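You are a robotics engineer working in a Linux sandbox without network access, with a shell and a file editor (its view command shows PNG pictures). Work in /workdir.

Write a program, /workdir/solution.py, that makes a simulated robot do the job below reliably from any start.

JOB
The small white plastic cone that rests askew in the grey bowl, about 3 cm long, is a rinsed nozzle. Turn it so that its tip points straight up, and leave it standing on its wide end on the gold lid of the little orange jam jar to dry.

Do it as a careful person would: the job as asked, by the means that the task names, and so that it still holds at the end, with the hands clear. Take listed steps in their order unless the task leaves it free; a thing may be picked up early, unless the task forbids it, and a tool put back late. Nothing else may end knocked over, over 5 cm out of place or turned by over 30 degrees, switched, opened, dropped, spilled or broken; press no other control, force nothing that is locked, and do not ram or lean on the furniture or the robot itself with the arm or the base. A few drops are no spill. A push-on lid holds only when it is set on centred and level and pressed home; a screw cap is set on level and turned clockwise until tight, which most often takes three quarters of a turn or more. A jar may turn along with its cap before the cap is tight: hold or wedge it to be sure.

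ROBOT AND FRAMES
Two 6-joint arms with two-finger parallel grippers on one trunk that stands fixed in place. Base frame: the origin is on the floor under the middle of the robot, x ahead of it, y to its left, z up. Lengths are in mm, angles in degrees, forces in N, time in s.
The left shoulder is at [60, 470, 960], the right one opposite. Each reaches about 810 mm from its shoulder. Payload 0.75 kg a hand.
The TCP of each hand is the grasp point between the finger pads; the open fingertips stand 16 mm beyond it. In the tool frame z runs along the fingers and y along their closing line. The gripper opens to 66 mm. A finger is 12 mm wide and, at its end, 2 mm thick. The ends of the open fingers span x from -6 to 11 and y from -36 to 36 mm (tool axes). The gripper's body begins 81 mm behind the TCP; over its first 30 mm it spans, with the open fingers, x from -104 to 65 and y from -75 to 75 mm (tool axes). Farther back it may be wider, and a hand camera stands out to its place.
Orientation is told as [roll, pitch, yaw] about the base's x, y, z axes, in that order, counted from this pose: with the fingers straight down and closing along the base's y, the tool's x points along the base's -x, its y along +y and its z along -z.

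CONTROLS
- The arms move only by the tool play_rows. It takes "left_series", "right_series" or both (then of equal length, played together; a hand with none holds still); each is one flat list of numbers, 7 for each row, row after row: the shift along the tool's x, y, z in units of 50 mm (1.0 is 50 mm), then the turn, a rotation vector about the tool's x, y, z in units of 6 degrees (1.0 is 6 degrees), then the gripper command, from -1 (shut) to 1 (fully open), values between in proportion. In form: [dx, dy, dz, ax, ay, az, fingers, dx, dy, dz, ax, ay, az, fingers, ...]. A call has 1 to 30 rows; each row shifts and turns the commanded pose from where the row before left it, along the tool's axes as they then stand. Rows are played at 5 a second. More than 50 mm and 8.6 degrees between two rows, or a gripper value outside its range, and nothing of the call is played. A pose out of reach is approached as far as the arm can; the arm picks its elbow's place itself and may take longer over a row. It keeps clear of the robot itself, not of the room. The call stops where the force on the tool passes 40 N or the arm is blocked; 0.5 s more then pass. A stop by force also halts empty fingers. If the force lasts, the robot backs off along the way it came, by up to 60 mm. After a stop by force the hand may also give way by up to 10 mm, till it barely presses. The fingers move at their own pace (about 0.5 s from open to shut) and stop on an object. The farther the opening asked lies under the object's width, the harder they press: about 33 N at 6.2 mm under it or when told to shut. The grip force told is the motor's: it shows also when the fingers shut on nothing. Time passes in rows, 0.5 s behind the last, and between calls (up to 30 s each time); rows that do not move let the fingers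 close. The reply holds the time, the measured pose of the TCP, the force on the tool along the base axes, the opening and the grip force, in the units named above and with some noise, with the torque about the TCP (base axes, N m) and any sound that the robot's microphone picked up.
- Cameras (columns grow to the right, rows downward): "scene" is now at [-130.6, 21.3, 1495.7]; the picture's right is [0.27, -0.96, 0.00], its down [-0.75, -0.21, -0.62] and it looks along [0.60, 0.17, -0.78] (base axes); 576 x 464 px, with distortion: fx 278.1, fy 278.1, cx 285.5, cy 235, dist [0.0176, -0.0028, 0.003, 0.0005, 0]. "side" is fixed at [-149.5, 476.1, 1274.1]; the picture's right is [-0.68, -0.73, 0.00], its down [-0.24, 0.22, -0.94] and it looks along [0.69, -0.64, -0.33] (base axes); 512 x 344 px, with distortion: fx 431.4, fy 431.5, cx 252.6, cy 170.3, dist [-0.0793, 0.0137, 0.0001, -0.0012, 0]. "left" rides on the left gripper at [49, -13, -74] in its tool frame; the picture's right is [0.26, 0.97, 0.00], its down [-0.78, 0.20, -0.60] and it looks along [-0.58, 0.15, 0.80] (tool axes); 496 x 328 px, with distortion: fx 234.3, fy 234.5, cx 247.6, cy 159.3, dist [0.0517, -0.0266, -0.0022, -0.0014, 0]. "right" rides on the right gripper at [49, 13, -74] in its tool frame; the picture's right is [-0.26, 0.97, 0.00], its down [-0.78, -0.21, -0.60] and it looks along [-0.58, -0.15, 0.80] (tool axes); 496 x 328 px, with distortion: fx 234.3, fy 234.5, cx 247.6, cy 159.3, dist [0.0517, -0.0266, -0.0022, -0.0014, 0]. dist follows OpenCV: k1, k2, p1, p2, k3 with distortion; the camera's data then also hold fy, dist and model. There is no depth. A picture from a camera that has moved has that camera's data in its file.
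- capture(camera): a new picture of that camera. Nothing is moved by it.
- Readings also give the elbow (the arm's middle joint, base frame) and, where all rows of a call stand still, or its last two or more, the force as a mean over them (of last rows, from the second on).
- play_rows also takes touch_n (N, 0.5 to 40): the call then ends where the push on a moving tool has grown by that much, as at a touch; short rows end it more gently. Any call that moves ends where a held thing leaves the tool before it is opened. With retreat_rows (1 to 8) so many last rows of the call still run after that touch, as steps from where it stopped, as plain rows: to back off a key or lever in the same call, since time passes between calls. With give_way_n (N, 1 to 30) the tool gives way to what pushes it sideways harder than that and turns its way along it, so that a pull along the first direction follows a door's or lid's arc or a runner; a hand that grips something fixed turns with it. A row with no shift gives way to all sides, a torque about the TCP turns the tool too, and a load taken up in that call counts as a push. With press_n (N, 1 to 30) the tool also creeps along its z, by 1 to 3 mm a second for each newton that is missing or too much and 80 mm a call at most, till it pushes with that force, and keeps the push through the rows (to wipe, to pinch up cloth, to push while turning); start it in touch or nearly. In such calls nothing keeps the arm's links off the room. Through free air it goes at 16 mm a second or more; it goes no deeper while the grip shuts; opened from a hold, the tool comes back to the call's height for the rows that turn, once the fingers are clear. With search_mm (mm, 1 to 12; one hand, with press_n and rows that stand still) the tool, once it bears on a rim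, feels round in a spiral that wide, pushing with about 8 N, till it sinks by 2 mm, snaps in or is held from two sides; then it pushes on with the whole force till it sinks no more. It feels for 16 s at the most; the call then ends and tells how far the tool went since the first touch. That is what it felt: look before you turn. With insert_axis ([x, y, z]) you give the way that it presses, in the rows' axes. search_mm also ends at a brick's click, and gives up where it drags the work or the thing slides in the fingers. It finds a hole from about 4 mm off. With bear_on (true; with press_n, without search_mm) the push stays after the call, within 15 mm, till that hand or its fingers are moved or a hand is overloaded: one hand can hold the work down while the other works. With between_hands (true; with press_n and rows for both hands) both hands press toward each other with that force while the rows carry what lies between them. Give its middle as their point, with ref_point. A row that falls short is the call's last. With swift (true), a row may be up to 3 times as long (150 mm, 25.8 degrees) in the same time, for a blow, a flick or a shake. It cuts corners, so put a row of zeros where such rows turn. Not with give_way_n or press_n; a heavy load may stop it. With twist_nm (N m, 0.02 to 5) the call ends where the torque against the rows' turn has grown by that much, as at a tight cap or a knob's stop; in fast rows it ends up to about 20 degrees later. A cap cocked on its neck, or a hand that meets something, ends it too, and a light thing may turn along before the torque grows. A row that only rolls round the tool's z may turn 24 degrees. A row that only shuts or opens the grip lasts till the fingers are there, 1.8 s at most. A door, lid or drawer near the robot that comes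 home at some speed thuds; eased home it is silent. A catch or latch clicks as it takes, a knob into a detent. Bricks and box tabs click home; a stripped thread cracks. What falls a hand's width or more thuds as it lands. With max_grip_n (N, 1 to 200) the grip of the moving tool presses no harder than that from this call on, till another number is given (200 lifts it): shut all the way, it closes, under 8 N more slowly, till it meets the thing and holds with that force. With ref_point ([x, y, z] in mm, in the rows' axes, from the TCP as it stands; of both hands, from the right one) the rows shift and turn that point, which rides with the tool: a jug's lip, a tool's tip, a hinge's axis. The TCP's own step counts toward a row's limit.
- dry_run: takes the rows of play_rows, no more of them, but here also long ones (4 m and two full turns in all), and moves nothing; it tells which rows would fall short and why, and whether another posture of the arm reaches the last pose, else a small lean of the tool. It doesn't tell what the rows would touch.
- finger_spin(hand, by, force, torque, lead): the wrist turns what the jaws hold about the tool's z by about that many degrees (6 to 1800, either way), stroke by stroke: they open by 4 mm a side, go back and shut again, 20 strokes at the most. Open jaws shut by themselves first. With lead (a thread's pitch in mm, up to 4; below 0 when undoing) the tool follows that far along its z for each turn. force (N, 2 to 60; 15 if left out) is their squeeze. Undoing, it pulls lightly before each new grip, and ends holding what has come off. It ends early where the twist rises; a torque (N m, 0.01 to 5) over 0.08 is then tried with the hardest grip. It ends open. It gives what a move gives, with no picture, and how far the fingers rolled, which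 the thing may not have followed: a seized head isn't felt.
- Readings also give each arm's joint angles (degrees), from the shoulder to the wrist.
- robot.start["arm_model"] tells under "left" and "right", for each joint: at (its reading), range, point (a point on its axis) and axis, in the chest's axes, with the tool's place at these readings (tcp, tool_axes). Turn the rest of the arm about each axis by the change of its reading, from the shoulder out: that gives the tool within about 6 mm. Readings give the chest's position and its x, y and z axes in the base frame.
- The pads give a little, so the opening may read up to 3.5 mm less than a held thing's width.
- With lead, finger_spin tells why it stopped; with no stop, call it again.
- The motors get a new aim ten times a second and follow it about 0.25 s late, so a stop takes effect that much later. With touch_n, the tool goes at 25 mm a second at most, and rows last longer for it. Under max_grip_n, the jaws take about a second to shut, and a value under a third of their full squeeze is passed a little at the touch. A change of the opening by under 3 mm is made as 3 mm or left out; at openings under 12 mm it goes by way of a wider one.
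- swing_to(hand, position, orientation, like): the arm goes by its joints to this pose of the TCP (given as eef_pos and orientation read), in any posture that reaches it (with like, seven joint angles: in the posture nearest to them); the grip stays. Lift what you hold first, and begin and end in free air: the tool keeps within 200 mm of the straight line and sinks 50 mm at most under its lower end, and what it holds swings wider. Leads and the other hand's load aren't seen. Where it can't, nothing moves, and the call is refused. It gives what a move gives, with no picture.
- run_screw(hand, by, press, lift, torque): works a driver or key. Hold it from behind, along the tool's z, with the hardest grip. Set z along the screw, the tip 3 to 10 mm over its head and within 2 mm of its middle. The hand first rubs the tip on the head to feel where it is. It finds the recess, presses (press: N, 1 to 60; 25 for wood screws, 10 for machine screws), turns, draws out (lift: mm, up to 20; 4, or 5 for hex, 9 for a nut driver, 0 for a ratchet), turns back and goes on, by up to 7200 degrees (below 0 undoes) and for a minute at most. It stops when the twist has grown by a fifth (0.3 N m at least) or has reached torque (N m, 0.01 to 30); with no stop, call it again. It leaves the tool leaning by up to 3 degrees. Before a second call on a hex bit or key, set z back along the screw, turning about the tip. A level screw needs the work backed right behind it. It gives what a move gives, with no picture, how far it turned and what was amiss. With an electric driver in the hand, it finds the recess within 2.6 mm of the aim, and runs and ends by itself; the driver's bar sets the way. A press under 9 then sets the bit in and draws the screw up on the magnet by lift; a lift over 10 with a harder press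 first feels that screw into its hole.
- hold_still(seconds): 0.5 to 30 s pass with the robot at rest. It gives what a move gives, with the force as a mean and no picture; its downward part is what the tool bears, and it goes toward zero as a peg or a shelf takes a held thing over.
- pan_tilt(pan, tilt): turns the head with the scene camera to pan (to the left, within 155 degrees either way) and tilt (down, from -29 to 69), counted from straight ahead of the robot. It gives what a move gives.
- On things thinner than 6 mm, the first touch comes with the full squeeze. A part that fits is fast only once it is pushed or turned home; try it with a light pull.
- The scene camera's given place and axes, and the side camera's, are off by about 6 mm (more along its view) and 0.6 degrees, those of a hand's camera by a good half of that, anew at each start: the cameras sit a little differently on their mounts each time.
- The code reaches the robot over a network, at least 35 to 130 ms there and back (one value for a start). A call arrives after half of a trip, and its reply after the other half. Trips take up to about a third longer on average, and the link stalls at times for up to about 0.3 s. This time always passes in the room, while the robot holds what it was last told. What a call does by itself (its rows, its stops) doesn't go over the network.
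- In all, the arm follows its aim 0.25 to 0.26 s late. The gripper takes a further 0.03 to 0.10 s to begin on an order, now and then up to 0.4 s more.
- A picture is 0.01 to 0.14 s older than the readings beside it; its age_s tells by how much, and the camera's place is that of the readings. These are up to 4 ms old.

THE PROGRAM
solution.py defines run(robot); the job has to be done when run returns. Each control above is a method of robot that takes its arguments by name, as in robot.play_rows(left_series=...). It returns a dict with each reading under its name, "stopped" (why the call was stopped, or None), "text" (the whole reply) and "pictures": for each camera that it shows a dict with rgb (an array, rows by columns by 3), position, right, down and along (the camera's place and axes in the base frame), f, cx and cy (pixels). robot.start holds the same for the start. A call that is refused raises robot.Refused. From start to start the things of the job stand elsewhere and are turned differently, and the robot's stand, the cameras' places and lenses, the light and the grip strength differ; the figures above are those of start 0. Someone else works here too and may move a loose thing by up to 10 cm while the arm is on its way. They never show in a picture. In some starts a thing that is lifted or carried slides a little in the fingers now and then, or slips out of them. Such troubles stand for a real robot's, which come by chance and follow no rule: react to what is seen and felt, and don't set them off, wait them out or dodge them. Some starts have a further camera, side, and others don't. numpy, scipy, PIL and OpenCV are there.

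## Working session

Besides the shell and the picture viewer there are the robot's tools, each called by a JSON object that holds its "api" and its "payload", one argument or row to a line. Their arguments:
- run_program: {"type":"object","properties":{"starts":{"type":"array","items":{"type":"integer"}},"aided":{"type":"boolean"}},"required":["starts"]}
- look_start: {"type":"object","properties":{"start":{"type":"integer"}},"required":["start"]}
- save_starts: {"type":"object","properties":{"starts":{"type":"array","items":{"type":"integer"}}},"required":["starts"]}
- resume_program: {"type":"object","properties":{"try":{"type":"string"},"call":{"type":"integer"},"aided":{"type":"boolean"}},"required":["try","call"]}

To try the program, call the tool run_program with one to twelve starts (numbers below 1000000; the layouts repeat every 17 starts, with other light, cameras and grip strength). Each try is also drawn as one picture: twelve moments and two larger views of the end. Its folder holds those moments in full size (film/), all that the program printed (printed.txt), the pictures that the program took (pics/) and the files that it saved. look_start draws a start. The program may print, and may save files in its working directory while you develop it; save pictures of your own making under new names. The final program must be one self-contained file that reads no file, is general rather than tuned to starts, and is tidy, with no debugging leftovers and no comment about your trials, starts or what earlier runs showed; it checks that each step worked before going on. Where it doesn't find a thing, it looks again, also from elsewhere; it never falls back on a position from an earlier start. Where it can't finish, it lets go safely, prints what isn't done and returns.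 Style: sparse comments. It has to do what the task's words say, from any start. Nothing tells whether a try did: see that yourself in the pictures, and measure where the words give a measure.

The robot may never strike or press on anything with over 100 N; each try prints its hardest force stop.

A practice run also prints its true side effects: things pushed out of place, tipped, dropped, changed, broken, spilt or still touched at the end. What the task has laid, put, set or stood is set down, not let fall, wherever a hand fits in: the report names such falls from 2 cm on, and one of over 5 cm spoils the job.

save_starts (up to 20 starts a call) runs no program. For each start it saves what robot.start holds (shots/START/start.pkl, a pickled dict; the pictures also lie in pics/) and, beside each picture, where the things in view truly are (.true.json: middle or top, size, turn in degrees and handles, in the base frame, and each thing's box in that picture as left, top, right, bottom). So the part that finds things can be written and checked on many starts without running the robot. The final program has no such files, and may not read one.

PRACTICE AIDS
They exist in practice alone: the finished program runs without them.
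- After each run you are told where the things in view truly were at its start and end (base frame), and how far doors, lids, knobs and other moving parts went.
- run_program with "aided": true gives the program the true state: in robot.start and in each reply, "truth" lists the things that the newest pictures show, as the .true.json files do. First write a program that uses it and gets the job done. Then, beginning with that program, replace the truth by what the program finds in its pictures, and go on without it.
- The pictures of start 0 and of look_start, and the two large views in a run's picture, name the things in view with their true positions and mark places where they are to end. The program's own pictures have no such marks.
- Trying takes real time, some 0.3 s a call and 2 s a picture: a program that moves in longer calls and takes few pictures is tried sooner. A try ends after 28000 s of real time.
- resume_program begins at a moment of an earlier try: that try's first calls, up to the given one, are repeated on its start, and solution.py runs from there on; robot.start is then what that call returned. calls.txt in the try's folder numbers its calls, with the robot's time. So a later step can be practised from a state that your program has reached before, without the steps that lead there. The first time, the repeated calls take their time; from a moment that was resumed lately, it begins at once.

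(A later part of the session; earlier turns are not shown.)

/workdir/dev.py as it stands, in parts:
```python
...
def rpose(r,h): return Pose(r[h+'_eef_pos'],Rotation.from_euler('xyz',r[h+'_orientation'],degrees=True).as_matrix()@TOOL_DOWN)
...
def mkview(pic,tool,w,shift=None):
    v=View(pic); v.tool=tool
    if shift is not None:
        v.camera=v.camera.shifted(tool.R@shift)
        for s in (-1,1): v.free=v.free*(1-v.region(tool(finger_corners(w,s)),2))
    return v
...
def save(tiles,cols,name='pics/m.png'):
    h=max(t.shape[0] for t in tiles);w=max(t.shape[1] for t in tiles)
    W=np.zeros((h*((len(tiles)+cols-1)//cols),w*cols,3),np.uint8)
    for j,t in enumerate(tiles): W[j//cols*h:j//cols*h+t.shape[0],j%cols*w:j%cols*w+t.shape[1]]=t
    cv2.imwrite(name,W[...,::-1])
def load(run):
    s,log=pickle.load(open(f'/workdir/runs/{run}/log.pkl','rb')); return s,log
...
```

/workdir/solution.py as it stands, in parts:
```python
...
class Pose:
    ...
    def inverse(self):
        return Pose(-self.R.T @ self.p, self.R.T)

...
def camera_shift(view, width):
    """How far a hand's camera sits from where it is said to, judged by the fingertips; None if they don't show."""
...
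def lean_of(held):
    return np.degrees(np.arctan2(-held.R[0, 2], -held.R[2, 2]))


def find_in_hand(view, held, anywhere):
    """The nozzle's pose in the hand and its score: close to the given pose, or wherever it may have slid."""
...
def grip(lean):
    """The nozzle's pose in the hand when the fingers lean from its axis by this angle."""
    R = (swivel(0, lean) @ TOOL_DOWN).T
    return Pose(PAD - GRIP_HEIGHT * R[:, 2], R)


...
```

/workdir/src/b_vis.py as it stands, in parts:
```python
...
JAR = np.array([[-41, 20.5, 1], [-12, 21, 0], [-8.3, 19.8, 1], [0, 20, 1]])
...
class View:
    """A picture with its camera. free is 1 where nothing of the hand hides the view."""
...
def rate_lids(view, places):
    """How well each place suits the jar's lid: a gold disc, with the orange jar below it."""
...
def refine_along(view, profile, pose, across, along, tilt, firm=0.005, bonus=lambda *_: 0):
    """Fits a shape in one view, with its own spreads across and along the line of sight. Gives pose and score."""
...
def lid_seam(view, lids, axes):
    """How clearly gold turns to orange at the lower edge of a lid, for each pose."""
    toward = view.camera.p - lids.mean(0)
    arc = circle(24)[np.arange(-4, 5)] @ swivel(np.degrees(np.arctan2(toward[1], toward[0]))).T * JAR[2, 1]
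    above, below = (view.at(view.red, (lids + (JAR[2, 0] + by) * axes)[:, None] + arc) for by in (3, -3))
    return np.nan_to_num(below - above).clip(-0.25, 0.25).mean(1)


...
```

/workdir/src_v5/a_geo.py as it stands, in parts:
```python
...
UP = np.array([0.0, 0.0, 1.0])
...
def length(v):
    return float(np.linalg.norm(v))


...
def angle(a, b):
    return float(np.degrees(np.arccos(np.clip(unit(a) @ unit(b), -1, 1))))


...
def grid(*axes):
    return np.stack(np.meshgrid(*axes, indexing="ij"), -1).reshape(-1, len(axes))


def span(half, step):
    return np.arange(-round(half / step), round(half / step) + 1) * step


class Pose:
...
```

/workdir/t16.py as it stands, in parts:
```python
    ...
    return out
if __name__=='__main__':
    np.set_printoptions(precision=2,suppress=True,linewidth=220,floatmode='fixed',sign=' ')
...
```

View /workdir/runs/017_start122/film.png

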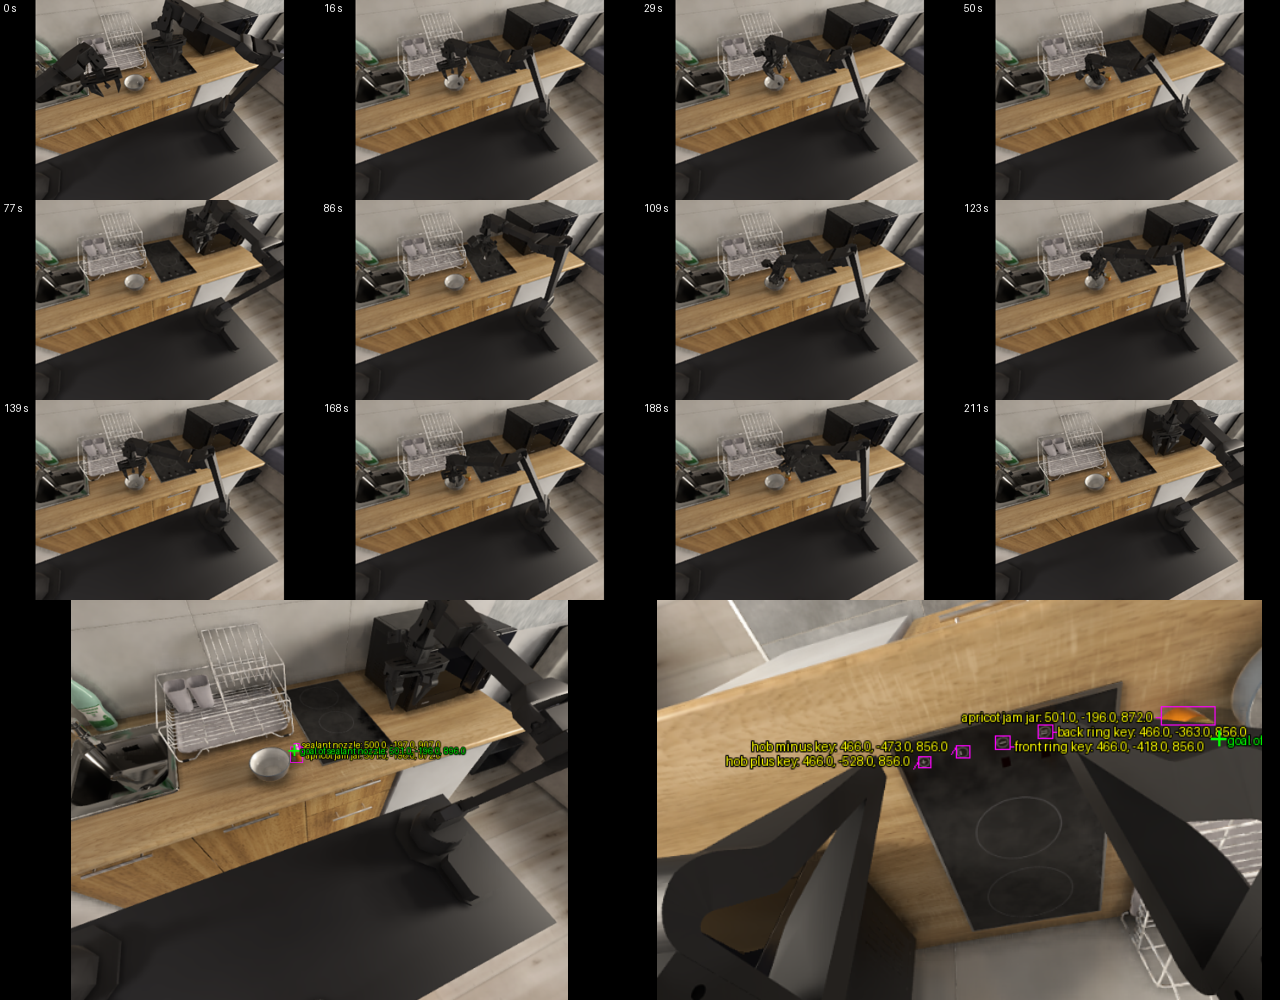

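View /workdir/runs/017_start119/film.png

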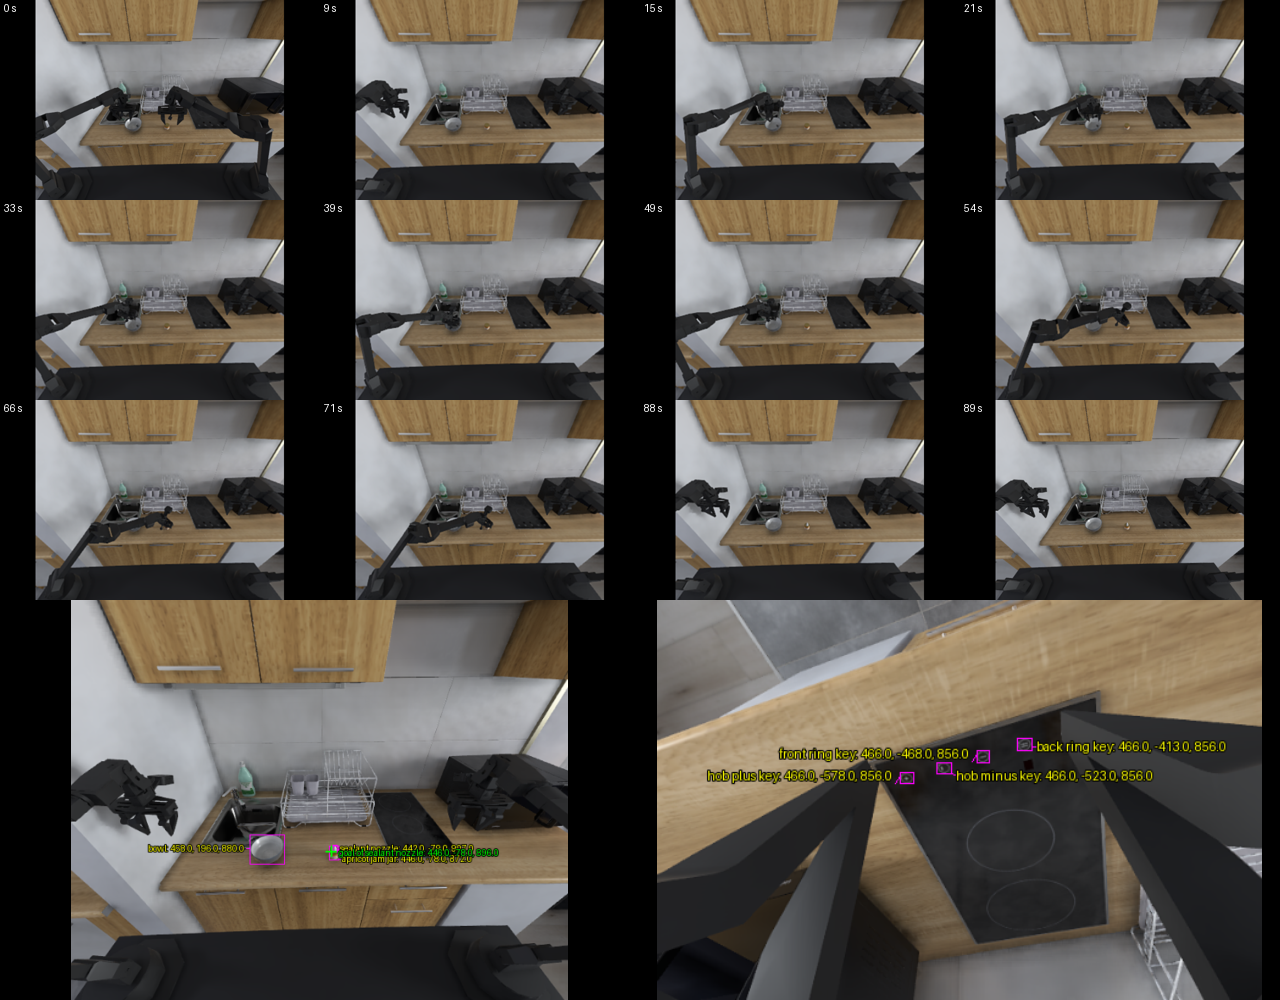

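View /workdir/runs/017_start125/film.png

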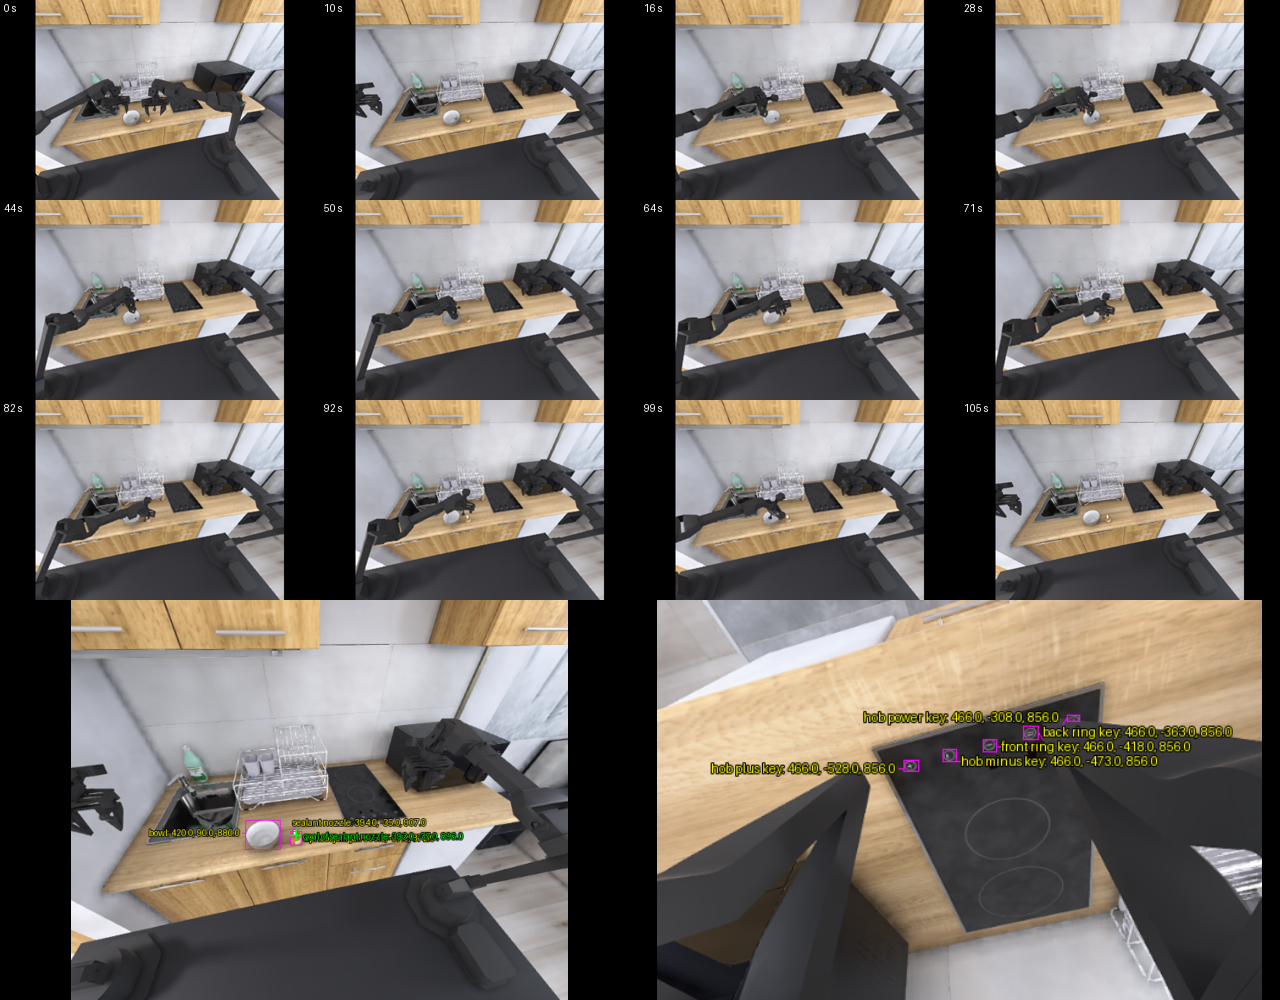

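```bash
cd /workdir && cp solution.py solution_final_v1.py && ls runs/017_start122 runs/017_start122/pics | head -80; cat runs/017_start122/printed.txt; cut -c1-150 runs/017_start122/calls.txt | head -120
```

```text
runs/017_start122:
calls.txt
film
film.png
pics
printed.txt
solution.py

runs/017_start122/pics:
000_left.json
000_left.png
000_right.json
000_right.png
000_scene.json
000_scene.png
000_side.json
000_side.png
004_scene.json
004_scene.png
008_right.json
008_right.png
013_right.json
013_right.png
018_right.json
018_right.png
023_right.json
023_right.png
025_right.json
025_right.png
034_right.json
034_right.png
037_right.json
037_right.png
039_right.json
039_right.png
042_right.json
042_right.png
044_right.json
044_right.png
048_scene.json
048_scene.png
053_right.json
053_right.png
055_right.json
055_right.png
077_scene.json
077_scene.png
082_right.json
082_right.png
087_right.json
087_right.png
091_right.json
091_right.png
096_right.json
096_right.png
098_right.json
098_right.png
101_right.json
101_right.png
107_right.json
107_right.png
109_right.json
109_right.png
111_right.json
111_right.png
113_right.json
113_right.png
120_right.json
120_right.png
129_right.json
129_right.png
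The nozzle stands on the lid.
1 5.8 s play_rows
2 9.2 s play_rows
3 9.2 s capture
4 15.6 s play_rows
5 16.8 s play_rows
6 16.9 s capture
7 18.4 s play_rows
8 23.0 s play_rows
9 24.2 s play_rows
10 24.2 s capture
11 25.8 s play_rows
12 28.6 s play_rows
13 29.7 s play_rows
14 29.8 s capture
15 32.8 s play_rows
16 37.1 s play_rows
17 38.5 s play_rows
18 38.6 s capture
19 40.8 s play_rows
20 40.9 s capture
21 42.9 s play_rows
22 44.5 s play_rows
23 45.8 s play_rows
24 47.0 s play_rows
25 49.5 s play_rows
26 52.1 s play_rows
27 52.2 s capture
28 58.6 s play_rows
29 58.6 s capture
30 62.8 s play_rows
31 62.9 s capture
32 66.4 s play_rows
33 66.5 s capture
34 69.3 s play_rows
35 69.3 s capture
36 76.9 s play_rows
37 78.7 s play_rows
38 78.7 s capture
39 86.4 s play_rows
40 92.2 s play_rows
41 92.3 s capture
42 94.4 s play_rows
43 94.5 s capture
44 101.5 s play_rows
45 104.5 s play_rows
46 106.5 s play_rows
47 108.5 s play_rows
48 109.9 s play_rows
49 111.3 s play_rows
50 112.5 s play_rows
51 113.8 s play_rows
52 115.0 s play_rows
53 116.4 s play_rows
54 117.2 s play_rows
55 119.2 s play_rows
56 120.8 s play_rows
57 122.8 s play_rows
58 124.7 s play_rows
59 130.1 s play_rows
60 130.2 s capture
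61 133.4 s play_rows
62 139.1 s play_rows
63 140.3 s play_rows
64 140.4 s capture
65 141.9 s play_rows
66 146.5 s play_rows
67 147.7 s play_rows
68 147.8 s capture
69 149.2 s play_rows
70 152.0 s play_rows
71 153.2 s play_rows
72 153.2 s capture
73 158.5 s play_rows
74 162.9 s play_rows
75 164.3 s play_rows
76 164.4 s capture
77 165.9 s play_rows
78 165.9 s capture
79 168.2 s play_rows
80 168.2 s capture
81 170.2 s play_rows
82 171.8 s play_rows
83 174.4 s play_rows
84 177.2 s play_rows
85 177.3 s capture
86 180.2 s play_rows
87 180.3 s capture
88 183.2 s play_rows
89 183.2 s capture
90 185.8 s play_rows
91 185.9 s capture
92 188.0 s play_rows
93 189.5 s play_rows
94 190.9 s play_rows
95 192.3 s play_rows
96 193.1 s play_rows
97 193.2 s capture
98 194.6 s play_rows
99 196.2 s play_rows
100 198.2 s play_rows
101 200.2 s play_rows
102 201.6 s play_rows
103 203.3 s play_rows
104 204.7 s play_rows
105 204.8 s capture
106 207.4 s play_rows
107 211.2 s play_rows
```

```bash
cd /workdir && cat show.sh; cat dev.py | head -60; python - <<'E'
from PIL import Image
import glob
names=['025','034','037','039','042','044','053','055','082','101','113','120']
ims=[Image.open(f'runs/017_start122/pics/{n}_right.png').convert('RGB') for n in names]
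w,h=ims[0].size
S=Image.new('RGB',(w*3,h*4))
for i,im in enumerate(ims): S.paste(im,((i%3)*w,(i//3)*h))
S.save('/tmp/m122.png')
E
```

```text
#!/bin/bash
# show.sh RUN [grep -v pattern]
for d in runs/$1*; do echo "== $d"; sed -n '/INJECT/,$p' $d/notes.txt | grep -v "${2:-lower\|scene\|rim\|see lid\|^left\|^right}" | sed 's/np.float64//g; s/, (\[[^(]*, (\[.*//' | cut -c1-150; done
import glob,pickle,json,sys,time
for f in sorted(glob.glob('/workdir/src/[a-y]_*.py')): exec(compile(open(f).read(),f,'exec'))
note=lambda *a:None
np.set_printoptions(precision=1,suppress=True,linewidth=200)
def rpose(r,h): return Pose(r[h+'_eef_pos'],Rotation.from_euler('xyz',r[h+'_orientation'],degrees=True).as_matrix()@TOOL_DOWN)
def truth(r): return {t['name']:t for t in r.get('truth',[])}
def mkview(pic,tool,w,shift=None):
    v=View(pic); v.tool=tool
    if shift is not None:
        v.camera=v.camera.shifted(tool.R@shift)
        for s in (-1,1): v.free=v.free*(1-v.region(tool(finger_corners(w,s)),2))
    return v
def draw(v,items,centre=None,half=25,size=260,stretch=True):
    if centre is None: k=size/v.rgb.shape[1]; o=np.zeros(2); im=cv2.resize(v.rgb,None,fx=k,fy=k,interpolation=cv2.INTER_CUBIC); stretch=False
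    else:
        u=v.project(centre).round(); w=int(half*v.focal[0]/length(centre-v.camera.p)); k=size/(2*w+1); o=u-w
        im=cv2.resize(cv2.getRectSubPix(v.rgb,(2*w+1,2*w+1),tuple(map(float,u))),(size,size),interpolation=cv2.INTER_CUBIC)
    if stretch: lo,hi=np.percentile(im,[1,99.8]); im=(im-lo)/(hi-lo+1e-6)*255
    im=np.ascontiguousarray(im.clip(0,255).astype(np.uint8))
    for P,col in items:
        for q in (v.project(P)-o+.5)*k: cv2.circle(im,(int(q[0]),int(q[1])),1,col,-1)
    return im
def shape_pts(v,prof,pose):
    p,t,w=outline(prof,v.camera.p,pose.p[None],pose.R[:,2][None]); return p[w>0]
def save(tiles,cols,name='pics/m.png'):
    h=max(t.shape[0] for t in tiles);w=max(t.shape[1] for t in tiles)
    W=np.zeros((h*((len(tiles)+cols-1)//cols),w*cols,3),np.uint8)
    for j,t in enumerate(tiles): W[j//cols*h:j//cols*h+t.shape[0],j%cols*w:j%cols*w+t.shape[1]]=t
    cv2.imwrite(name,W[...,::-1])
def load(run):
    s,log=pickle.load(open(f'/workdir/runs/{run}/log.pkl','rb')); return s,log
def hview(s,log,k,shift=np.zeros(3),mask=True):
    """view of the capture that is call number k (1-based as in notes)"""
    name,kw,r=log[k-1]; side=kw['camera']
    w=[x[2][side+'_gripper_width'] for x in log[:k] if side+'_gripper_width' in x[2]][-1]
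    v=View(r['pictures'][side]); mount=rpose(s,side).inverse()@View(s['pictures'][side]).camera
    tool=v.camera@mount.inverse()
    v=mkview(r['pictures'][side],tool,w,shift); v.w=w
    return v
def caps(log): return [k+1 for k,(n,kw,r) in enumerate(log) if n=='capture' and kw['camera'] in('left','right')]
```

View /tmp/m122.png

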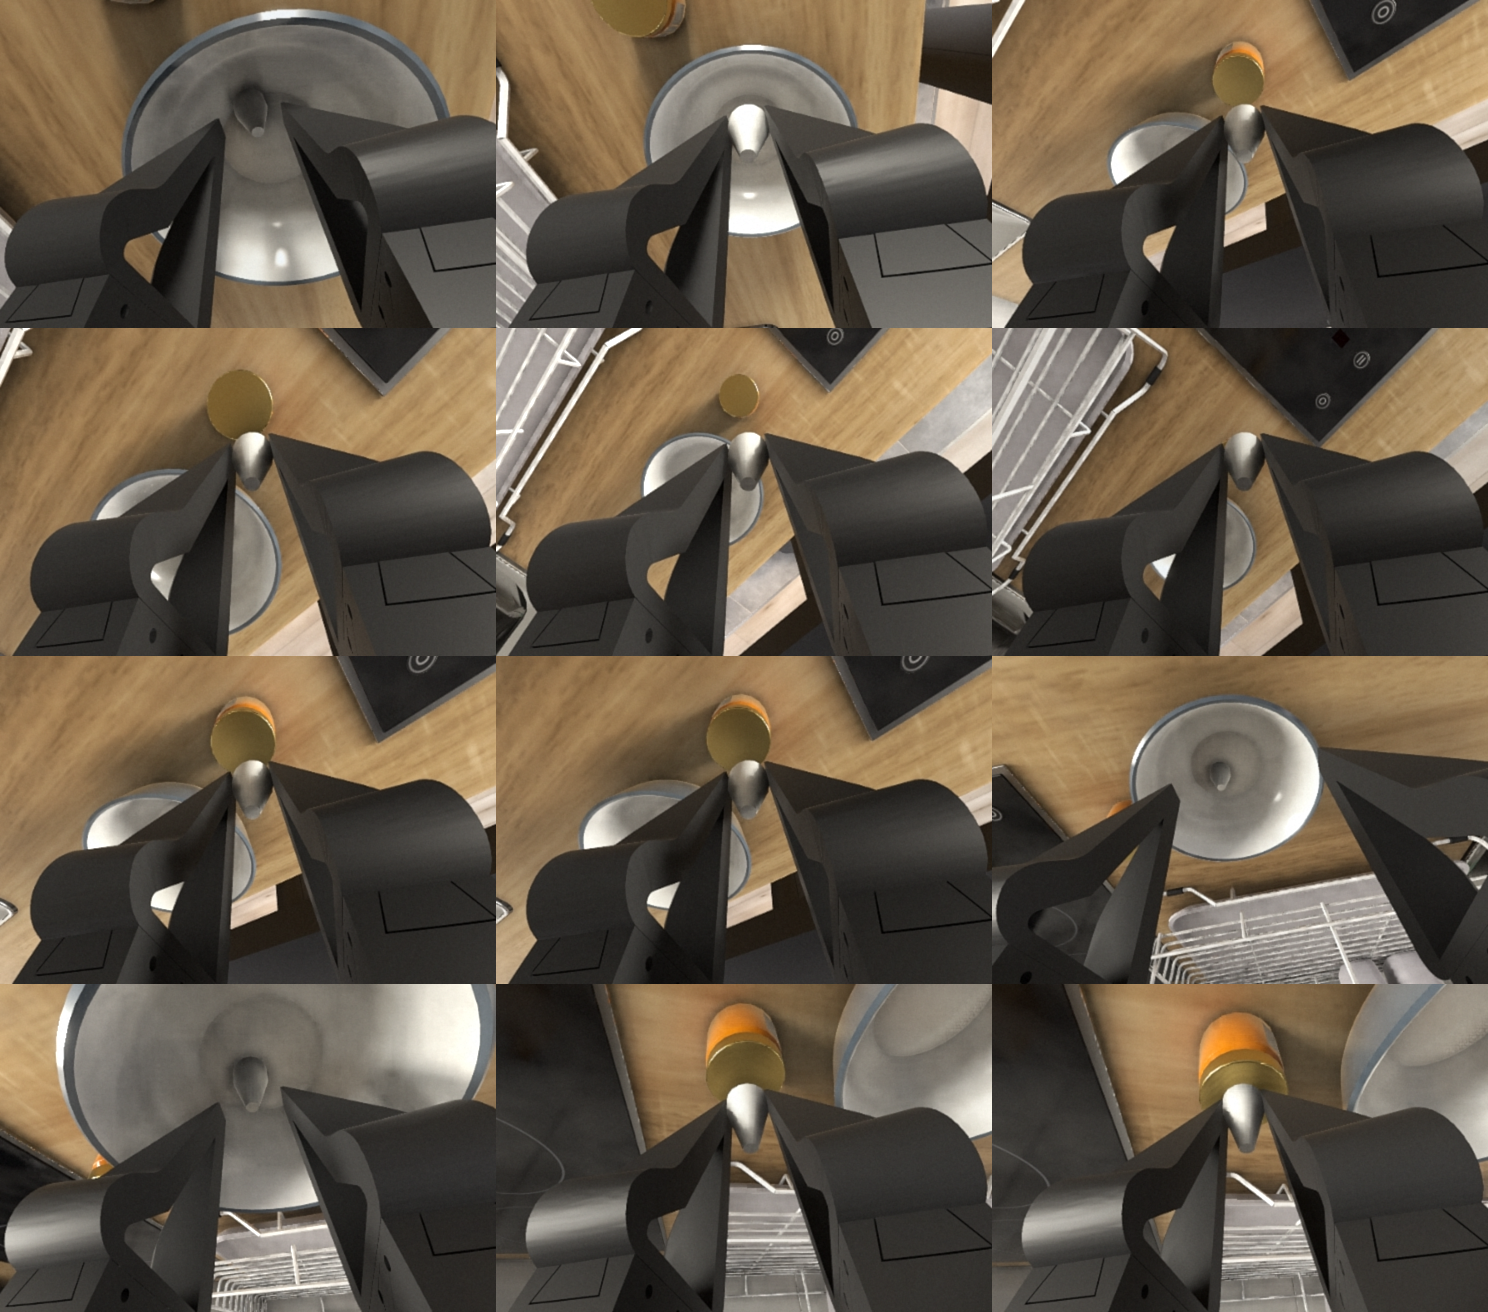

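```bash
cd /workdir && cat ed.py build.sh; cat runs/017_start122/pics/039_right.json; grep -n "def find_lid" -A20 src/b_vis.py; grep -n "def hover" -A40 src/e_job.py; cat src/z_dev.py
```

```text
def sub(path, old, new):
    s=open(path).read()
    assert s.count(old)==1, (path, old, s.count(old))
    open(path,'w').write(s.replace(old,new))
V='src/b_vis.py'; A='src/c_arm.py'; P='src/d_plan.py'; J='src/e_job.py'; Z='src/z_dev.py'; G='src/a_geo.py'
#!/bin/bash
cd /workdir; cat src/[a-z]_*.py > solution.py; python -c "import ast;ast.parse(open('solution.py').read())"
{"position": [484.4, -200.6, 1041.0], "right": [-0.7621, -0.6451, -0.0551], "down": [-0.6345, 0.7269, 0.2628], "along": [-0.1295, 0.2352, -0.9632], "f": 234.3, "cx": 247.6, "cy": 159.3, "fy": 234.5, "dist": [0.0517, -0.0266, -0.0022, -0.0014, 0], "model": "radial", "age_s": 0.035}367:def find_lid(view, guess, search):
368-    """The pose of the jar's lid at a guess of it or else within search of that, or None.
369-
370-    With no search the guess's distance is kept, as the hand hides too much of a close lid to judge that.
371-    """
372-    places = guess.p + grid(span(search, 3), span(search, 3), [-4, 4, 12])
373-    starts, along = ([guess.p, places[rate_lids(view, places).argmax()]], 8) if search else ([guess.p], 0.7)
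374-    fits = []
375-    for start in starts:
376-        lid, _ = refine_along(view, JAR, Pose(start, guess.R), 3, along, 1.2, 0.002, lid_seam)
377-        lid, score = refine_along(view, JAR, lid, 1, 0.4 * along, 0.8, 0.002, lid_seam)
378-        fits.append((lid, score, lid_seam(view, lid.p[None], lid.R[None, :, 2])[0]))
379-    lid, score, seam = max(fits, key=lambda fit: fit[1] + fit[2])
380-    note("see lid", lid.p - guess.p, np.degrees(lid.R[:2, 2]), [round(float(x), 2) for f in fits for x in f[1:]])
381-    return lid if score + min(seam, 0.15) > 0.5 and seam > 0.06 else None
382-
383-
384-def rate_whites(view, places):
385-    """How well each place suits a small white thing on a darker or warmer surface."""
386-    around = np.sort(np.nan_to_num(view.at(view.white, places[:, None] + circle(24) * 25), nan=-9))
387-    shown = np.sum(around > -9, 1)
285:    def hover(self):
286-        """Brings the nozzle to the lid in stages, as long as each look bears out the one before.
287-
288-        Gives the pose that sets it down, or None where this grip does not allow one.
289-        """
290-        arm, stage, turned = self.arm, 0, None
291-        for _ in range(16):
292-            if stage < 2:
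293-                _, stance = plan_place(arm, self.held, self.lid, self.around_jar(), turned)
294-                note("stance", _, stance)
295-                if stance is None:
296-                    return None
297-            tool = set_on(self.lid, self.held, *stance)
298-            if stage == 3:
299-                return tool
300-            turned, upright = tool.R, self.lid.R @ swivel(stance[0], min(stance[1], 35)) @ TOOL_DOWN
301-            if stage < 2:
302-                arm.travel(arm.raised(arm.aiming(upright, self.lid.p, (185, 150)[stage], 0.3), 0), CARRY_HEIGHT, 20)
303-            else:
304-                arm.travel(backed(tool, 16), CARRY_HEIGHT, 12)
305-            lid, held = self.lid, self.held
306-            view = self.look_holding()
307-            if not (stage == 2 and self.see_lid(view, 0) or self.see_lid(view, 120)):
308-                self.find_lid_again(upright)
309-            moved = length(self.lid.p - lid.p)
310-            if moved > 30:
311-                stage = 0
312-            elif angle(self.held.R[:, 2], held.R[:, 2]) > 6:
313-                stage = 1
314-            elif moved < (30, 6, 8)[stage]:
315-                stage += 1
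316-        raise Trouble("the jar does not stand still")
317-
318-    def release(self, support):
319-        for _ in range(3):
320-            self.arm.fingers(OPENING)
321-            if self.arm.width > OPENING - 4:
322-                break
323-        note("open", self.arm.width, dbg(self.arm))
324-        pose = self.arm.pose
325-        self.held, self.left_on, self.last_at = None, support, pose.p


import pickle, traceback
np.set_printoptions(precision=2, suppress=True, linewidth=200)
_R = [None]


def _fmt(x):
    return "%.2f" % x if isinstance(x, (float, np.floating)) else x


def note(*a):
    _R[0].notes.append(" ".join(str(_fmt(x)) for x in ("[%d]" % len(_R[0].log),) + a))


def dbg(arm):
    if "truth" not in _R[0].start:
        return ""
    T = {t["name"]: t for t in _R[0].robot.capture(camera=arm.side)["truth"]}
    return [([int(x) for x in T[n]["centre"]], T[n].get("tilt")) for n in ("sealant nozzle", "apricot jam jar", "bowl") if n in T]


class Logged:
    def __init__(self, robot):
        self.robot, self.start, self.Refused, self.log, self.notes = robot, robot.start, robot.Refused, [], []

    def __getattr__(self, name):
        def call(**kw):
            r = getattr(self.robot, name)(**kw)
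            self.log.append((name, kw, r))
            if r.get("stopped"):
                note("STOPPED", r["text"][:400])
            return r
        return call


INJECT = ()
_stand = Job.stand_on_lid


def _faulty_stand(self):
    rnd = np.random.default_rng(int(self.robot.start["pictures"]["scene"]["rgb"].sum()))
    if not getattr(self, "injected", False):
        self.injected = True
        arm = self.arm
        if "jar" in INJECT:
            a = rnd.uniform(0, 6.28)
            self.lid = self.lid.shifted(rnd.uniform(50, 100) * np.array([0.8 * np.cos(a), np.sin(a), 0]))
            note("INJECT jar", self.lid.p)
        if "drop" in INJECT:
            t = rnd.uniform(0.45, 1.1)
            p = self.rim.p * (1 - t) + self.lid.p * t + rnd.uniform(-15, 25, 3)
            out = p - arm.shoulder
            R = swivel(np.degrees(np.arctan2(out[1], out[0])) + rnd.uniform(-20, 20), rnd.uniform(10, 45)) @ TOOL_DOWN
            pose = arm.raised(Pose([p[0], p[1], 0], R), rnd.uniform(930, 970))
            arm.travel(pose, CARRY_HEIGHT)
            arm.fingers(30)
            arm.fingers(0)
            arm.fingers(0)
            note("INJECT drop", arm.pose.p, dbg(arm))
    return _stand(self)


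Job.stand_on_lid = _faulty_stand
_run = run


def run(robot):
    _R[0] = r = Logged(robot)
    if "left" not in robot.start["pictures"]:
        now, r.start = robot.start, pickle.load(open("/workdir/runs/008_start20/log.pkl", "rb"))[0]
        r.start.pop("truth", None)
        init = Job.__init__

        def patched(self, robot):
            init(self, robot)
            for arm in self.arms:
                arm.read(now)
                arm.aim, arm.aim_q, arm.opening = arm.pose, arm.q, arm.width
            self.arm = self.arms[1]
            self.last_at = self.arm.pose.p
        Job.__init__ = patched
    try:
        _run(r)
    except Exception:
        traceback.print_exc()
    pickle.dump((r.start, r.log), open("log.pkl", "wb"))
    open("notes.txt", "w").write("\n".join(r.notes) + "\n")
```

```bash
cd /workdir && cat > t30.py <<'E'
from dev import *
from PIL import Image
def pv(run,n):
    j=json.load(open(f'runs/{run}/pics/{n}.json')); j['rgb']=np.array(Image.open(f'runs/{run}/pics/{n}.png').convert('RGB'))
    return j
if __name__=='__main__':
    for n in ['037','039','042','053','055']:
        j=pv('017_start122',n+'_right'); v=View(j)
        g=Pose([501,-196,893])
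        places = g.p + grid(span(40, 3), span(40, 3), [-4, 4, 12])
        r=rate_lids(v,places); st=places[r.argmax()]
        lid,_=refine_along(v,JAR,Pose(st),3,8,1.2,0.002,lid_seam); lid,sc=refine_along(v,JAR,lid,1,3,0.8,0.002,lid_seam)
        print(n,'rate',round(r.max(),2),lid.p,'score %.2f seam %.2f'%(sc,lid_seam(v,lid.p[None],lid.R[None,:,2])[0]),'slant %.0f'%angle(v.camera.p-lid.p,lid.R[:,2]),'dist %.0f'%length(v.camera.p-lid.p))
E
python t30.py
```

```text
037 rate 0.36 [ 496.3 -200.2  885.3] score 0.70 seam 0.12 slant 23 dist 195
039 rate 0.2 [ 501.5 -199.   887.7] score 0.68 seam 0.00 slant 7 dist 154
042 rate 0.26 [ 501.2 -202.8  887.7] score 0.75 seam 0.00 slant 5 dist 262
053 rate 0.31 [ 498.6 -199.6  891.2] score 0.69 seam 0.09 slant 20 dist 149
055 rate 0.34 [ 497.2 -199.2  886. ] score 0.68 seam 0.11 slant 20 dist 156
```

```bash
cd /workdir && ls runs | awk -F_ '{print $1}' | uniq -c | tr '\n' ' '; echo; grep -h "stance" runs/01[0-6]*/notes.txt runs/00[7-9]*/notes.txt | sed 's/np.float64//g' | python -c "
import sys,re,numpy as np
L=[];N=0
for l in sys.stdin:
    m=re.search(r'stance (\S+) \((-?\d+), \(?(-?[\d.]+)',l)
    if m: L.append((float(m[1]),float(m[3])))
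    else: N+=1
L=np.array(L);print(len(L),N);print(np.histogram(L[:,1],np.arange(-30,90,10)))
print(np.histogram(L[:,0],np.arange(-30,15,5)))
"
cat > t31.py <<'E'
from t30 import *
import glob,os
rnd=np.random.default_rng(1)
# false positives: run the lid search in hand pictures about places that hold no jar, looking nearly straight down
out=[]
for run in sorted(glob.glob('runs/017_start1*'))[:12]:
    run=os.path.basename(run)
    fs=sorted(glob.glob(f'runs/{run}/pics/*_left.png')+glob.glob(f'runs/{run}/pics/*_right.png'))[2:]
    for f in fs[::2]:
        n=os.path.basename(f)[:-4]; v=View(pv(run,n))
        if v.camera.p[2]<990: continue
        g=Pose(np.r_[v.camera.p[:2]+rnd.uniform(-20,20,2),893])
        places = g.p + grid(span(30, 3), span(30, 3), [-4, 4, 12])
        for st in (g.p,places[rate_lids(v,places).argmax()]):
            lid,_=refine_along(v,JAR,Pose(st),3,8,1.2,0.002,lid_seam); lid,sc=refine_along(v,JAR,lid,1,3,0.8,0.002,lid_seam)
            out.append((sc,rate_lids(v,lid.p[None])[0],lid_seam(v,lid.p[None],lid.R[None,:,2])[0],angle(v.camera.p-lid.p,UP),run,n,lid.p))
out.sort(key=lambda o:-o[0])
print(len(out))
for o in out[:22]: print('%.2f rate %.2f seam %.2f slant %.0f'%o[:4],*o[4:])
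E
python t31.py
```

```text
      1 002       6 003       1 004       4 005       6 006       4 007      12 008       6 009       6 010       6 011      12 012       6 013       1 014       1 015       1 016      12 017 
159 2
(array([ 0,  0,  0,  4, 79, 11, 10, 16,  8,  7, 24]), array([-30, -20, -10,   0,  10,  20,  30,  40,  50,  60,  70,  80]))
(array([  0,   0,   0,   6,   7,   7,  31, 108]), array([-30, -25, -20, -15, -10,  -5,   0,   5,  10]))
120
0.75 rate 0.27 seam 0.00 slant 8 017_start122 042_right [ 501.2 -202.8  887.7]
0.56 rate -0.02 seam -0.00 slant 17 017_start122 018_right [ 422.9 -109.   904.5]
0.55 rate -0.02 seam -0.00 slant 14 017_start116 017_right [ 325.3 -115.4  903.8]
0.54 rate 0.05 seam -0.01 slant 15 017_start122 091_right [ 428.1 -114.3  891.9]
0.54 rate -0.01 seam -0.00 slant 11 017_start123 025_right [367.3 -37.4 884. ]
0.51 rate -0.02 seam -0.00 slant 13 017_start123 034_right [365.8 -41.2 914.5]
0.51 rate -0.02 seam -0.00 slant 13 017_start125 007_left [403.6 136.7 888.8]
0.51 rate -0.02 seam -0.00 slant 16 017_start120 014_left [370.1 255.4 903. ]
0.51 rate -0.01 seam -0.00 slant 14 017_start120 006_left [390.4 281.4 897.4]
0.51 rate -0.01 seam -0.00 slant 9 017_start116 024_right [ 373.8 -132.8  878.6]
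0.50 rate -0.01 seam -0.00 slant 14 017_start125 017_left [383.1 123.8 896.6]
0.50 rate -0.01 seam -0.00 slant 13 017_start118 012_left [409.7 237.3 892.7]
0.50 rate -0.01 seam -0.00 slant 11 017_start118 006_left [423.5 261.6 890. ]
0.49 rate -0.01 seam -0.00 slant 15 017_start117 017_left [321.7 233.3 892.6]
0.48 rate 0.10 seam -0.00 slant 18 017_start121 007_left [384.5 261.  904.9]
0.47 rate -0.02 seam -0.00 slant 11 017_start120 032_left [423.3 202.8 895.7]
0.47 rate -0.02 seam -0.00 slant 13 017_start120 023_left [423.4 202.9 892.8]
0.45 rate -0.01 seam 0.01 slant 10 017_start123 025_right [365.7 -42.4 899.1]
0.45 rate -1.00 seam -0.00 slant 8 017_start120 032_left [429.8 162.7 896.6]
0.39 rate -0.07 seam -0.00 slant 14 017_start116 024_right [ 348.7 -138.3  874.1]
0.37 rate 0.13 seam 0.03 slant 20 017_start115 034_right [388.  -27.4 914.3]
0.33 rate -1.00 seam 0.00 slant 9 017_start120 023_left [459.1 177.6 885.2]
```

```bash
cd /workdir && ./build.sh && grep -n "def look_holding" -A12 src/e_job.py && grep -n "def choose_grip" -A22 src/e_job.py | grep note
```

```text
265:    def look_holding(self, anywhere=True):
266-        """Takes a picture, updates how the nozzle sits in the hand, and masks it."""
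267-        self.check_hold()
268-        view = self.arm.look()
269-        held, score = find_in_hand(view, self.held, anywhere)
270-        note("held", held.p, lean_of(held), np.degrees(held.R[1, 2]), score, self.arm.width)
271-        if score > 0.45:
272-            self.held = held
273-        return view.without((view.tool @ self.held)(body_points(NOZZLE)))
274-
275-    def find_lid_again(self, R):
276-        """Looks for the jar from farther off, and then with the head."""
277-        arm, last = self.arm, self.lid.p
206-        note("grip", arm.side, plan[:2], plan[2] and np.degrees([np.arctan2(plan[2].R[1, 2], plan[2].R[0, 2]), plan[2].R[2, 1], np.arccos(-plan[2].R[2, 2])]))
```

{"api": "run_program", "payload": {
  "starts": [122,119,125],
  "aided": true
}}

```text
start 122: the program ran to its end; ended at 96 s after 60 calls; force stops 0; side effects: none; picture: runs/018_start122/film.png
truly, at the start (base frame, mm): sealant nozzle middle [466.0, -114.0, 873.0], turned 179.0 degrees; apricot jam jar middle [501.0, -196.0, 872.0], turned 157.0 degrees; bowl middle [460.0, -89.0, 880.0], turned 180.0 degrees; hob power key middle [466.0, -308.0, 856.0], slid to -0.0 (shut 0.0, open 2.0); back ring key middle [466.0, -363.0, 856.0], slid to -0.0 (shut 0.0, open 2.0)
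truly, at the end (base frame, mm): sealant nozzle middle [501.0, -195.0, 907.0], turned 86.0 degrees; apricot jam jar middle [501.0, -196.0, 872.0], turned 157.0 degrees; hob minus key middle [466.0, -473.0, 856.0], slid to -0.0 (shut 0.0, open 2.0); front ring key middle [466.0, -418.0, 856.0], slid to -0.0 (shut 0.0, open 2.0); hob plus key middle [466.0, -528.0, 856.0], slid to -0.0 (shut 0.0, open 2.0); back ring key middle [466.0, -363.0, 856.0], slid to -0.0 (shut 0.0, open 2.0); hob power key middle [466.0, -308.0, 856.0], slid to -0.0 (shut 0.0, open 2.0)
truly, parts that move: hob power key slides from 0 (shut) to 2 (open) mm: -0 at the start, -0 to -0 on the way, -0 at the end; back ring key slides from 0 (shut) to 2 (open) mm: -0 at the start, -0 to -0 on the way, -0 at the end; cutlery drawer slides from 0 (shut) to 350 (open) mm: 0 at the start, 0 to 0 on the way, 0 at the end; right sink cupboard door turns from 0 (shut) to 100 (open) degrees: 0 at the start, 0 to 0 on the way, 0 at the end; front ring key slides from 0 (shut) to 2 (open) mm: -0 at the start, -0 to -0 on the way, -0 at the end; hob minus key slides from 0 (shut) to 2 (open) mm: -0 at the start, -0 to -0 on the way, -0 at the end; hob plus key slides from 0 (shut) to 2 (open) mm: -0 at the start, -0 to -0 on the way, -0 at the end
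The nozzle stands on the lid.

start 119: the program ran to its end; ended at 99 s after 58 calls; force stops 0; side effects: none; picture: runs/018_start119/film.png
truly, at the start (base frame, mm): sealant nozzle middle [466.0, 174.0, 873.0], turned 179.0 degrees; apricot jam jar middle [447.0, -78.0, 872.0], turned -70.0 degrees; bowl middle [460.0, 199.0, 880.0], turned -180.0 degrees; hob power key middle [466.0, -358.0, 856.0], slid to -0.0 (shut 0.0, open 2.0)
truly, at the end (base frame, mm): sealant nozzle middle [445.0, -74.0, 907.0], turned 58.0 degrees; apricot jam jar middle [447.0, -77.0, 872.0], turned -70.0 degrees; front ring key middle [466.0, -468.0, 856.0], slid to -0.0 (shut 0.0, open 2.0); back ring key middle [466.0, -413.0, 856.0], slid to -0.0 (shut 0.0, open 2.0); hob minus key middle [466.0, -523.0, 856.0], slid to -0.0 (shut 0.0, open 2.0); hob power key middle [466.0, -358.0, 856.0], slid to -0.0 (shut 0.0, open 2.0); hob plus key middle [466.0, -578.0, 856.0], slid to -0.0 (shut 0.0, open 2.0); bowl middle [460.0, 199.0, 880.0], turned -180.0 degrees
truly, parts that move: hob power key slides from 0 (shut) to 2 (open) mm: -0 at the start, -0 to -0 on the way, -0 at the end; back ring key slides from 0 (shut) to 2 (open) mm: -0 at the start, -0 to -0 on the way, -0 at the end; hob minus key slides from 0 (shut) to 2 (open) mm: -0 at the start, -0 to -0 on the way, -0 at the end; hob plus key slides from 0 (shut) to 2 (open) mm: -0 at the start, -0 to -0 on the way, -0 at the end; tap spout turns from -28 (shut) to 28 (open) degrees: 0 at the start, 0 to 0 on the way, 0 at the end; front ring key slides from 0 (shut) to 2 (open) mm: -0 at the start, -0 to -0 on the way, -0 at the end; cutlery drawer slides from 0 (shut) to 350 (open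) mm: 0 at the start, 0 to 0 on the way, 0 at the end
The nozzle stands on the lid.

start 125: the program ran to its end; ended at 106 s after 58 calls; force stops 0; side effects: none; picture: runs/018_start125/film.png
truly, at the start (base frame, mm): sealant nozzle middle [426.0, 65.0, 873.0], turned 179.0 degrees; apricot jam jar middle [392.0, -34.0, 872.0], turned -14.0 degrees; bowl middle [420.0, 90.0, 880.0], turned 180.0 degrees; back ring key middle [466.0, -363.0, 856.0], slid to -0.0 (shut 0.0, open 2.0)
truly, at the end (base frame, mm): sealant nozzle middle [391.0, -34.0, 907.0], turned 60.0 degrees; apricot jam jar middle [392.0, -34.0, 872.0], turned -14.0 degrees; hob minus key middle [466.0, -473.0, 856.0], slid to -0.0 (shut 0.0, open 2.0); front ring key middle [466.0, -418.0, 856.0], slid to -0.0 (shut 0.0, open 2.0); hob plus key middle [466.0, -528.0, 856.0], slid to -0.0 (shut 0.0, open 2.0); back ring key middle [466.0, -363.0, 856.0], slid to -0.0 (shut 0.0, open 2.0); hob power key middle [466.0, -308.0, 856.0], slid to -0.0 (shut 0.0, open 2.0); bowl middle [420.0, 90.0, 880.0], turned -180.0 degrees
truly, parts that move: back ring key slides from 0 (shut) to 2 (open) mm: -0 at the start, -0 to -0 on the way, -0 at the end; hob minus key slides from 0 (shut) to 2 (open) mm: -0 at the start, -0 to -0 on the way, -0 at the end; front ring key slides from 0 (shut) to 2 (open) mm: -0 at the start, -0 to -0 on the way, -0 at the end; hob power key slides from 0 (shut) to 2 (open) mm: -0 at the start, -0 to -0 on the way, -0 at the end; right sink cupboard door turns from 0 (shut) to 100 (open) degrees: 0 at the start, 0 to 0 on the way, 0 at the end; cutlery drawer slides from 0 (shut) to 350 (open) mm: 0 at the start, 0 to 0 on the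 way, 0 at the end; hob plus key slides from 0 (shut) to 2 (open) mm: -0 at the start, -0 to -0 on the way, -0 at the end
The nozzle stands on the lid.
```

```bash
cd /workdir && python final.py && cmp solution.py solution_final_v1.py && echo same; grep -h "grip\|held\|stance" runs/018_start122/notes.txt | sed 's/np.float64//g' | cut -c1-170
cat > t32.py <<'E'
from t30 import *
s,log=load('018_start122')
mount=rpose(s,'right').inverse()@View(s['pictures']['right']).camera
run='017_start122'
def hv(n,w,shift=None):
    j=pv(run,n+'_right'); v=View(j); tool=v.camera@mount.inverse()
    return mkview(j,tool,w,shift)
sh=np.median([x for x in [camera_shift(hv(n,66),66) for n in ('008','013','018')] if x is not None],0); print('shift',sh)
tiles=[]
for n in ['025','034','037','039','042','053','101','107','113']:
    v=hv(n,16,sh); z=v.tool.R[:,2]
    x=-v.tool.R[:,0]; y=v.tool.R[:,1]
    head=np.degrees(np.arctan2(-y[0],y[1])); lean=np.degrees(np.arctan2(z@[np.cos(np.radians(head)),np.sin(np.radians(head)),0],-z[2]))
    line=f'{n} tcp {v.tool.p} heading {head:.0f} lean {lean:.0f}'
    if n not in('025','101'):
        for l in (8,18,28):
            h,sc=find_in_hand(v,grip(l),True); line+=f' | {l}: {lean_of(h):.0f} {np.degrees(h.R[1,2]):.0f} {h.p} {sc:.2f}'
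    print(line)
E
python t32.py
```

```text
1243 lines
same
[14] grip right ((6.668127487196692), np.int64(13)) [-93.03   0.     5.74]
[30] held [ 3.11  0.03 19.12] 9.32 -0.45 0.72 16.90
[30] stance 7.15 (0, (9.319316592726574))
[33] held [ 3.06 -0.23 19.25] 8.66 0.45 0.68 16.90
[33] stance 6.19 (0, (13.657788850636187))
[35] held [ 2.92 -0.36 19.72] 8.67 0.37 0.73 16.90
[37] held [ 3.07 -0.24 19.25] 8.51 0.42 0.73 16.90
[43] held [ 3.35 -0.17 18.87] 13.15 0.18 0.73 16.90
shift [ 3.5 -1.3 -5.6]
025 tcp [ 466.7 -114.6  905.5] heading 89 lean -9
034 tcp [ 455.4 -125.9  954.8] heading 89 lean -10 | 8: -1 -1 [ 0.7  0.  18.8] 0.69 | 18: 3 -1 [-2.6 -1.2 27.6] 0.71 | 28: 4 -2 [-3.  -1.3 28.6] 0.70
037 tcp [ 507.4 -211.8  995.5] heading 156 lean 1 | 8: -1 1 [ 0.7 -0.5 18.6] 0.66 | 18: -2 1 [ 1.3 -0.4 16.9] 0.67 | 28: -2 1 [ 1.  -0.5 17.7] 0.67
039 tcp [ 475.8 -183.3  954. ] heading 144 lean -21 | 8: -2 -0 [ 0.6 -0.4 18.9] 0.71 | 18: -3 0 [ 1.1 -0.2 17.1] 0.72 | 28: -3 -0 [ 0.7 -0.3 18.1] 0.72
042 tcp [ 460.3 -175.6 1059.8] heading 144 lean -22 | 8: -2 0 [ 0.5 -0.5 18.9] 0.78 | 18: -1 0 [ 0.3 -0.6 19.8] 0.77 | 28: -2 0 [ 0.6 -0.5 18.4] 0.78
053 tcp [ 495.9 -202.9  956.3] heading 156 lean -2 | 8: -1 1 [ 0.9 -0.5 18.3] 0.67 | 18: -3 1 [ 1.4 -0.4 16.7] 0.69 | 28: -2 1 [ 1.2 -0.4 17.2] 0.68
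101 tcp [ 466.2 -101.   901.9] heading -4 lean 14
107 tcp [ 467.7 -101.3  956. ] heading -4 lean 14 | 8: 13 -0 [ 4.2 -0.2 17.9] 0.72 | 18: 15 -1 [ 4.  -0.2 18.7] 0.72 | 28: 17 -1 [ 3.8 -0.2 19.8] 0.70
113 tcp [ 498.9 -197.5  929.3] heading 24 lean 14 | 8: 15 -1 [ 4.3 -0.1 18.3] 0.72 | 18: 15 -1 [ 4.2 -0.1 18.8] 0.72 | 28: 17 -1 [ 4.1 -0.2 19.5] 0.71
```

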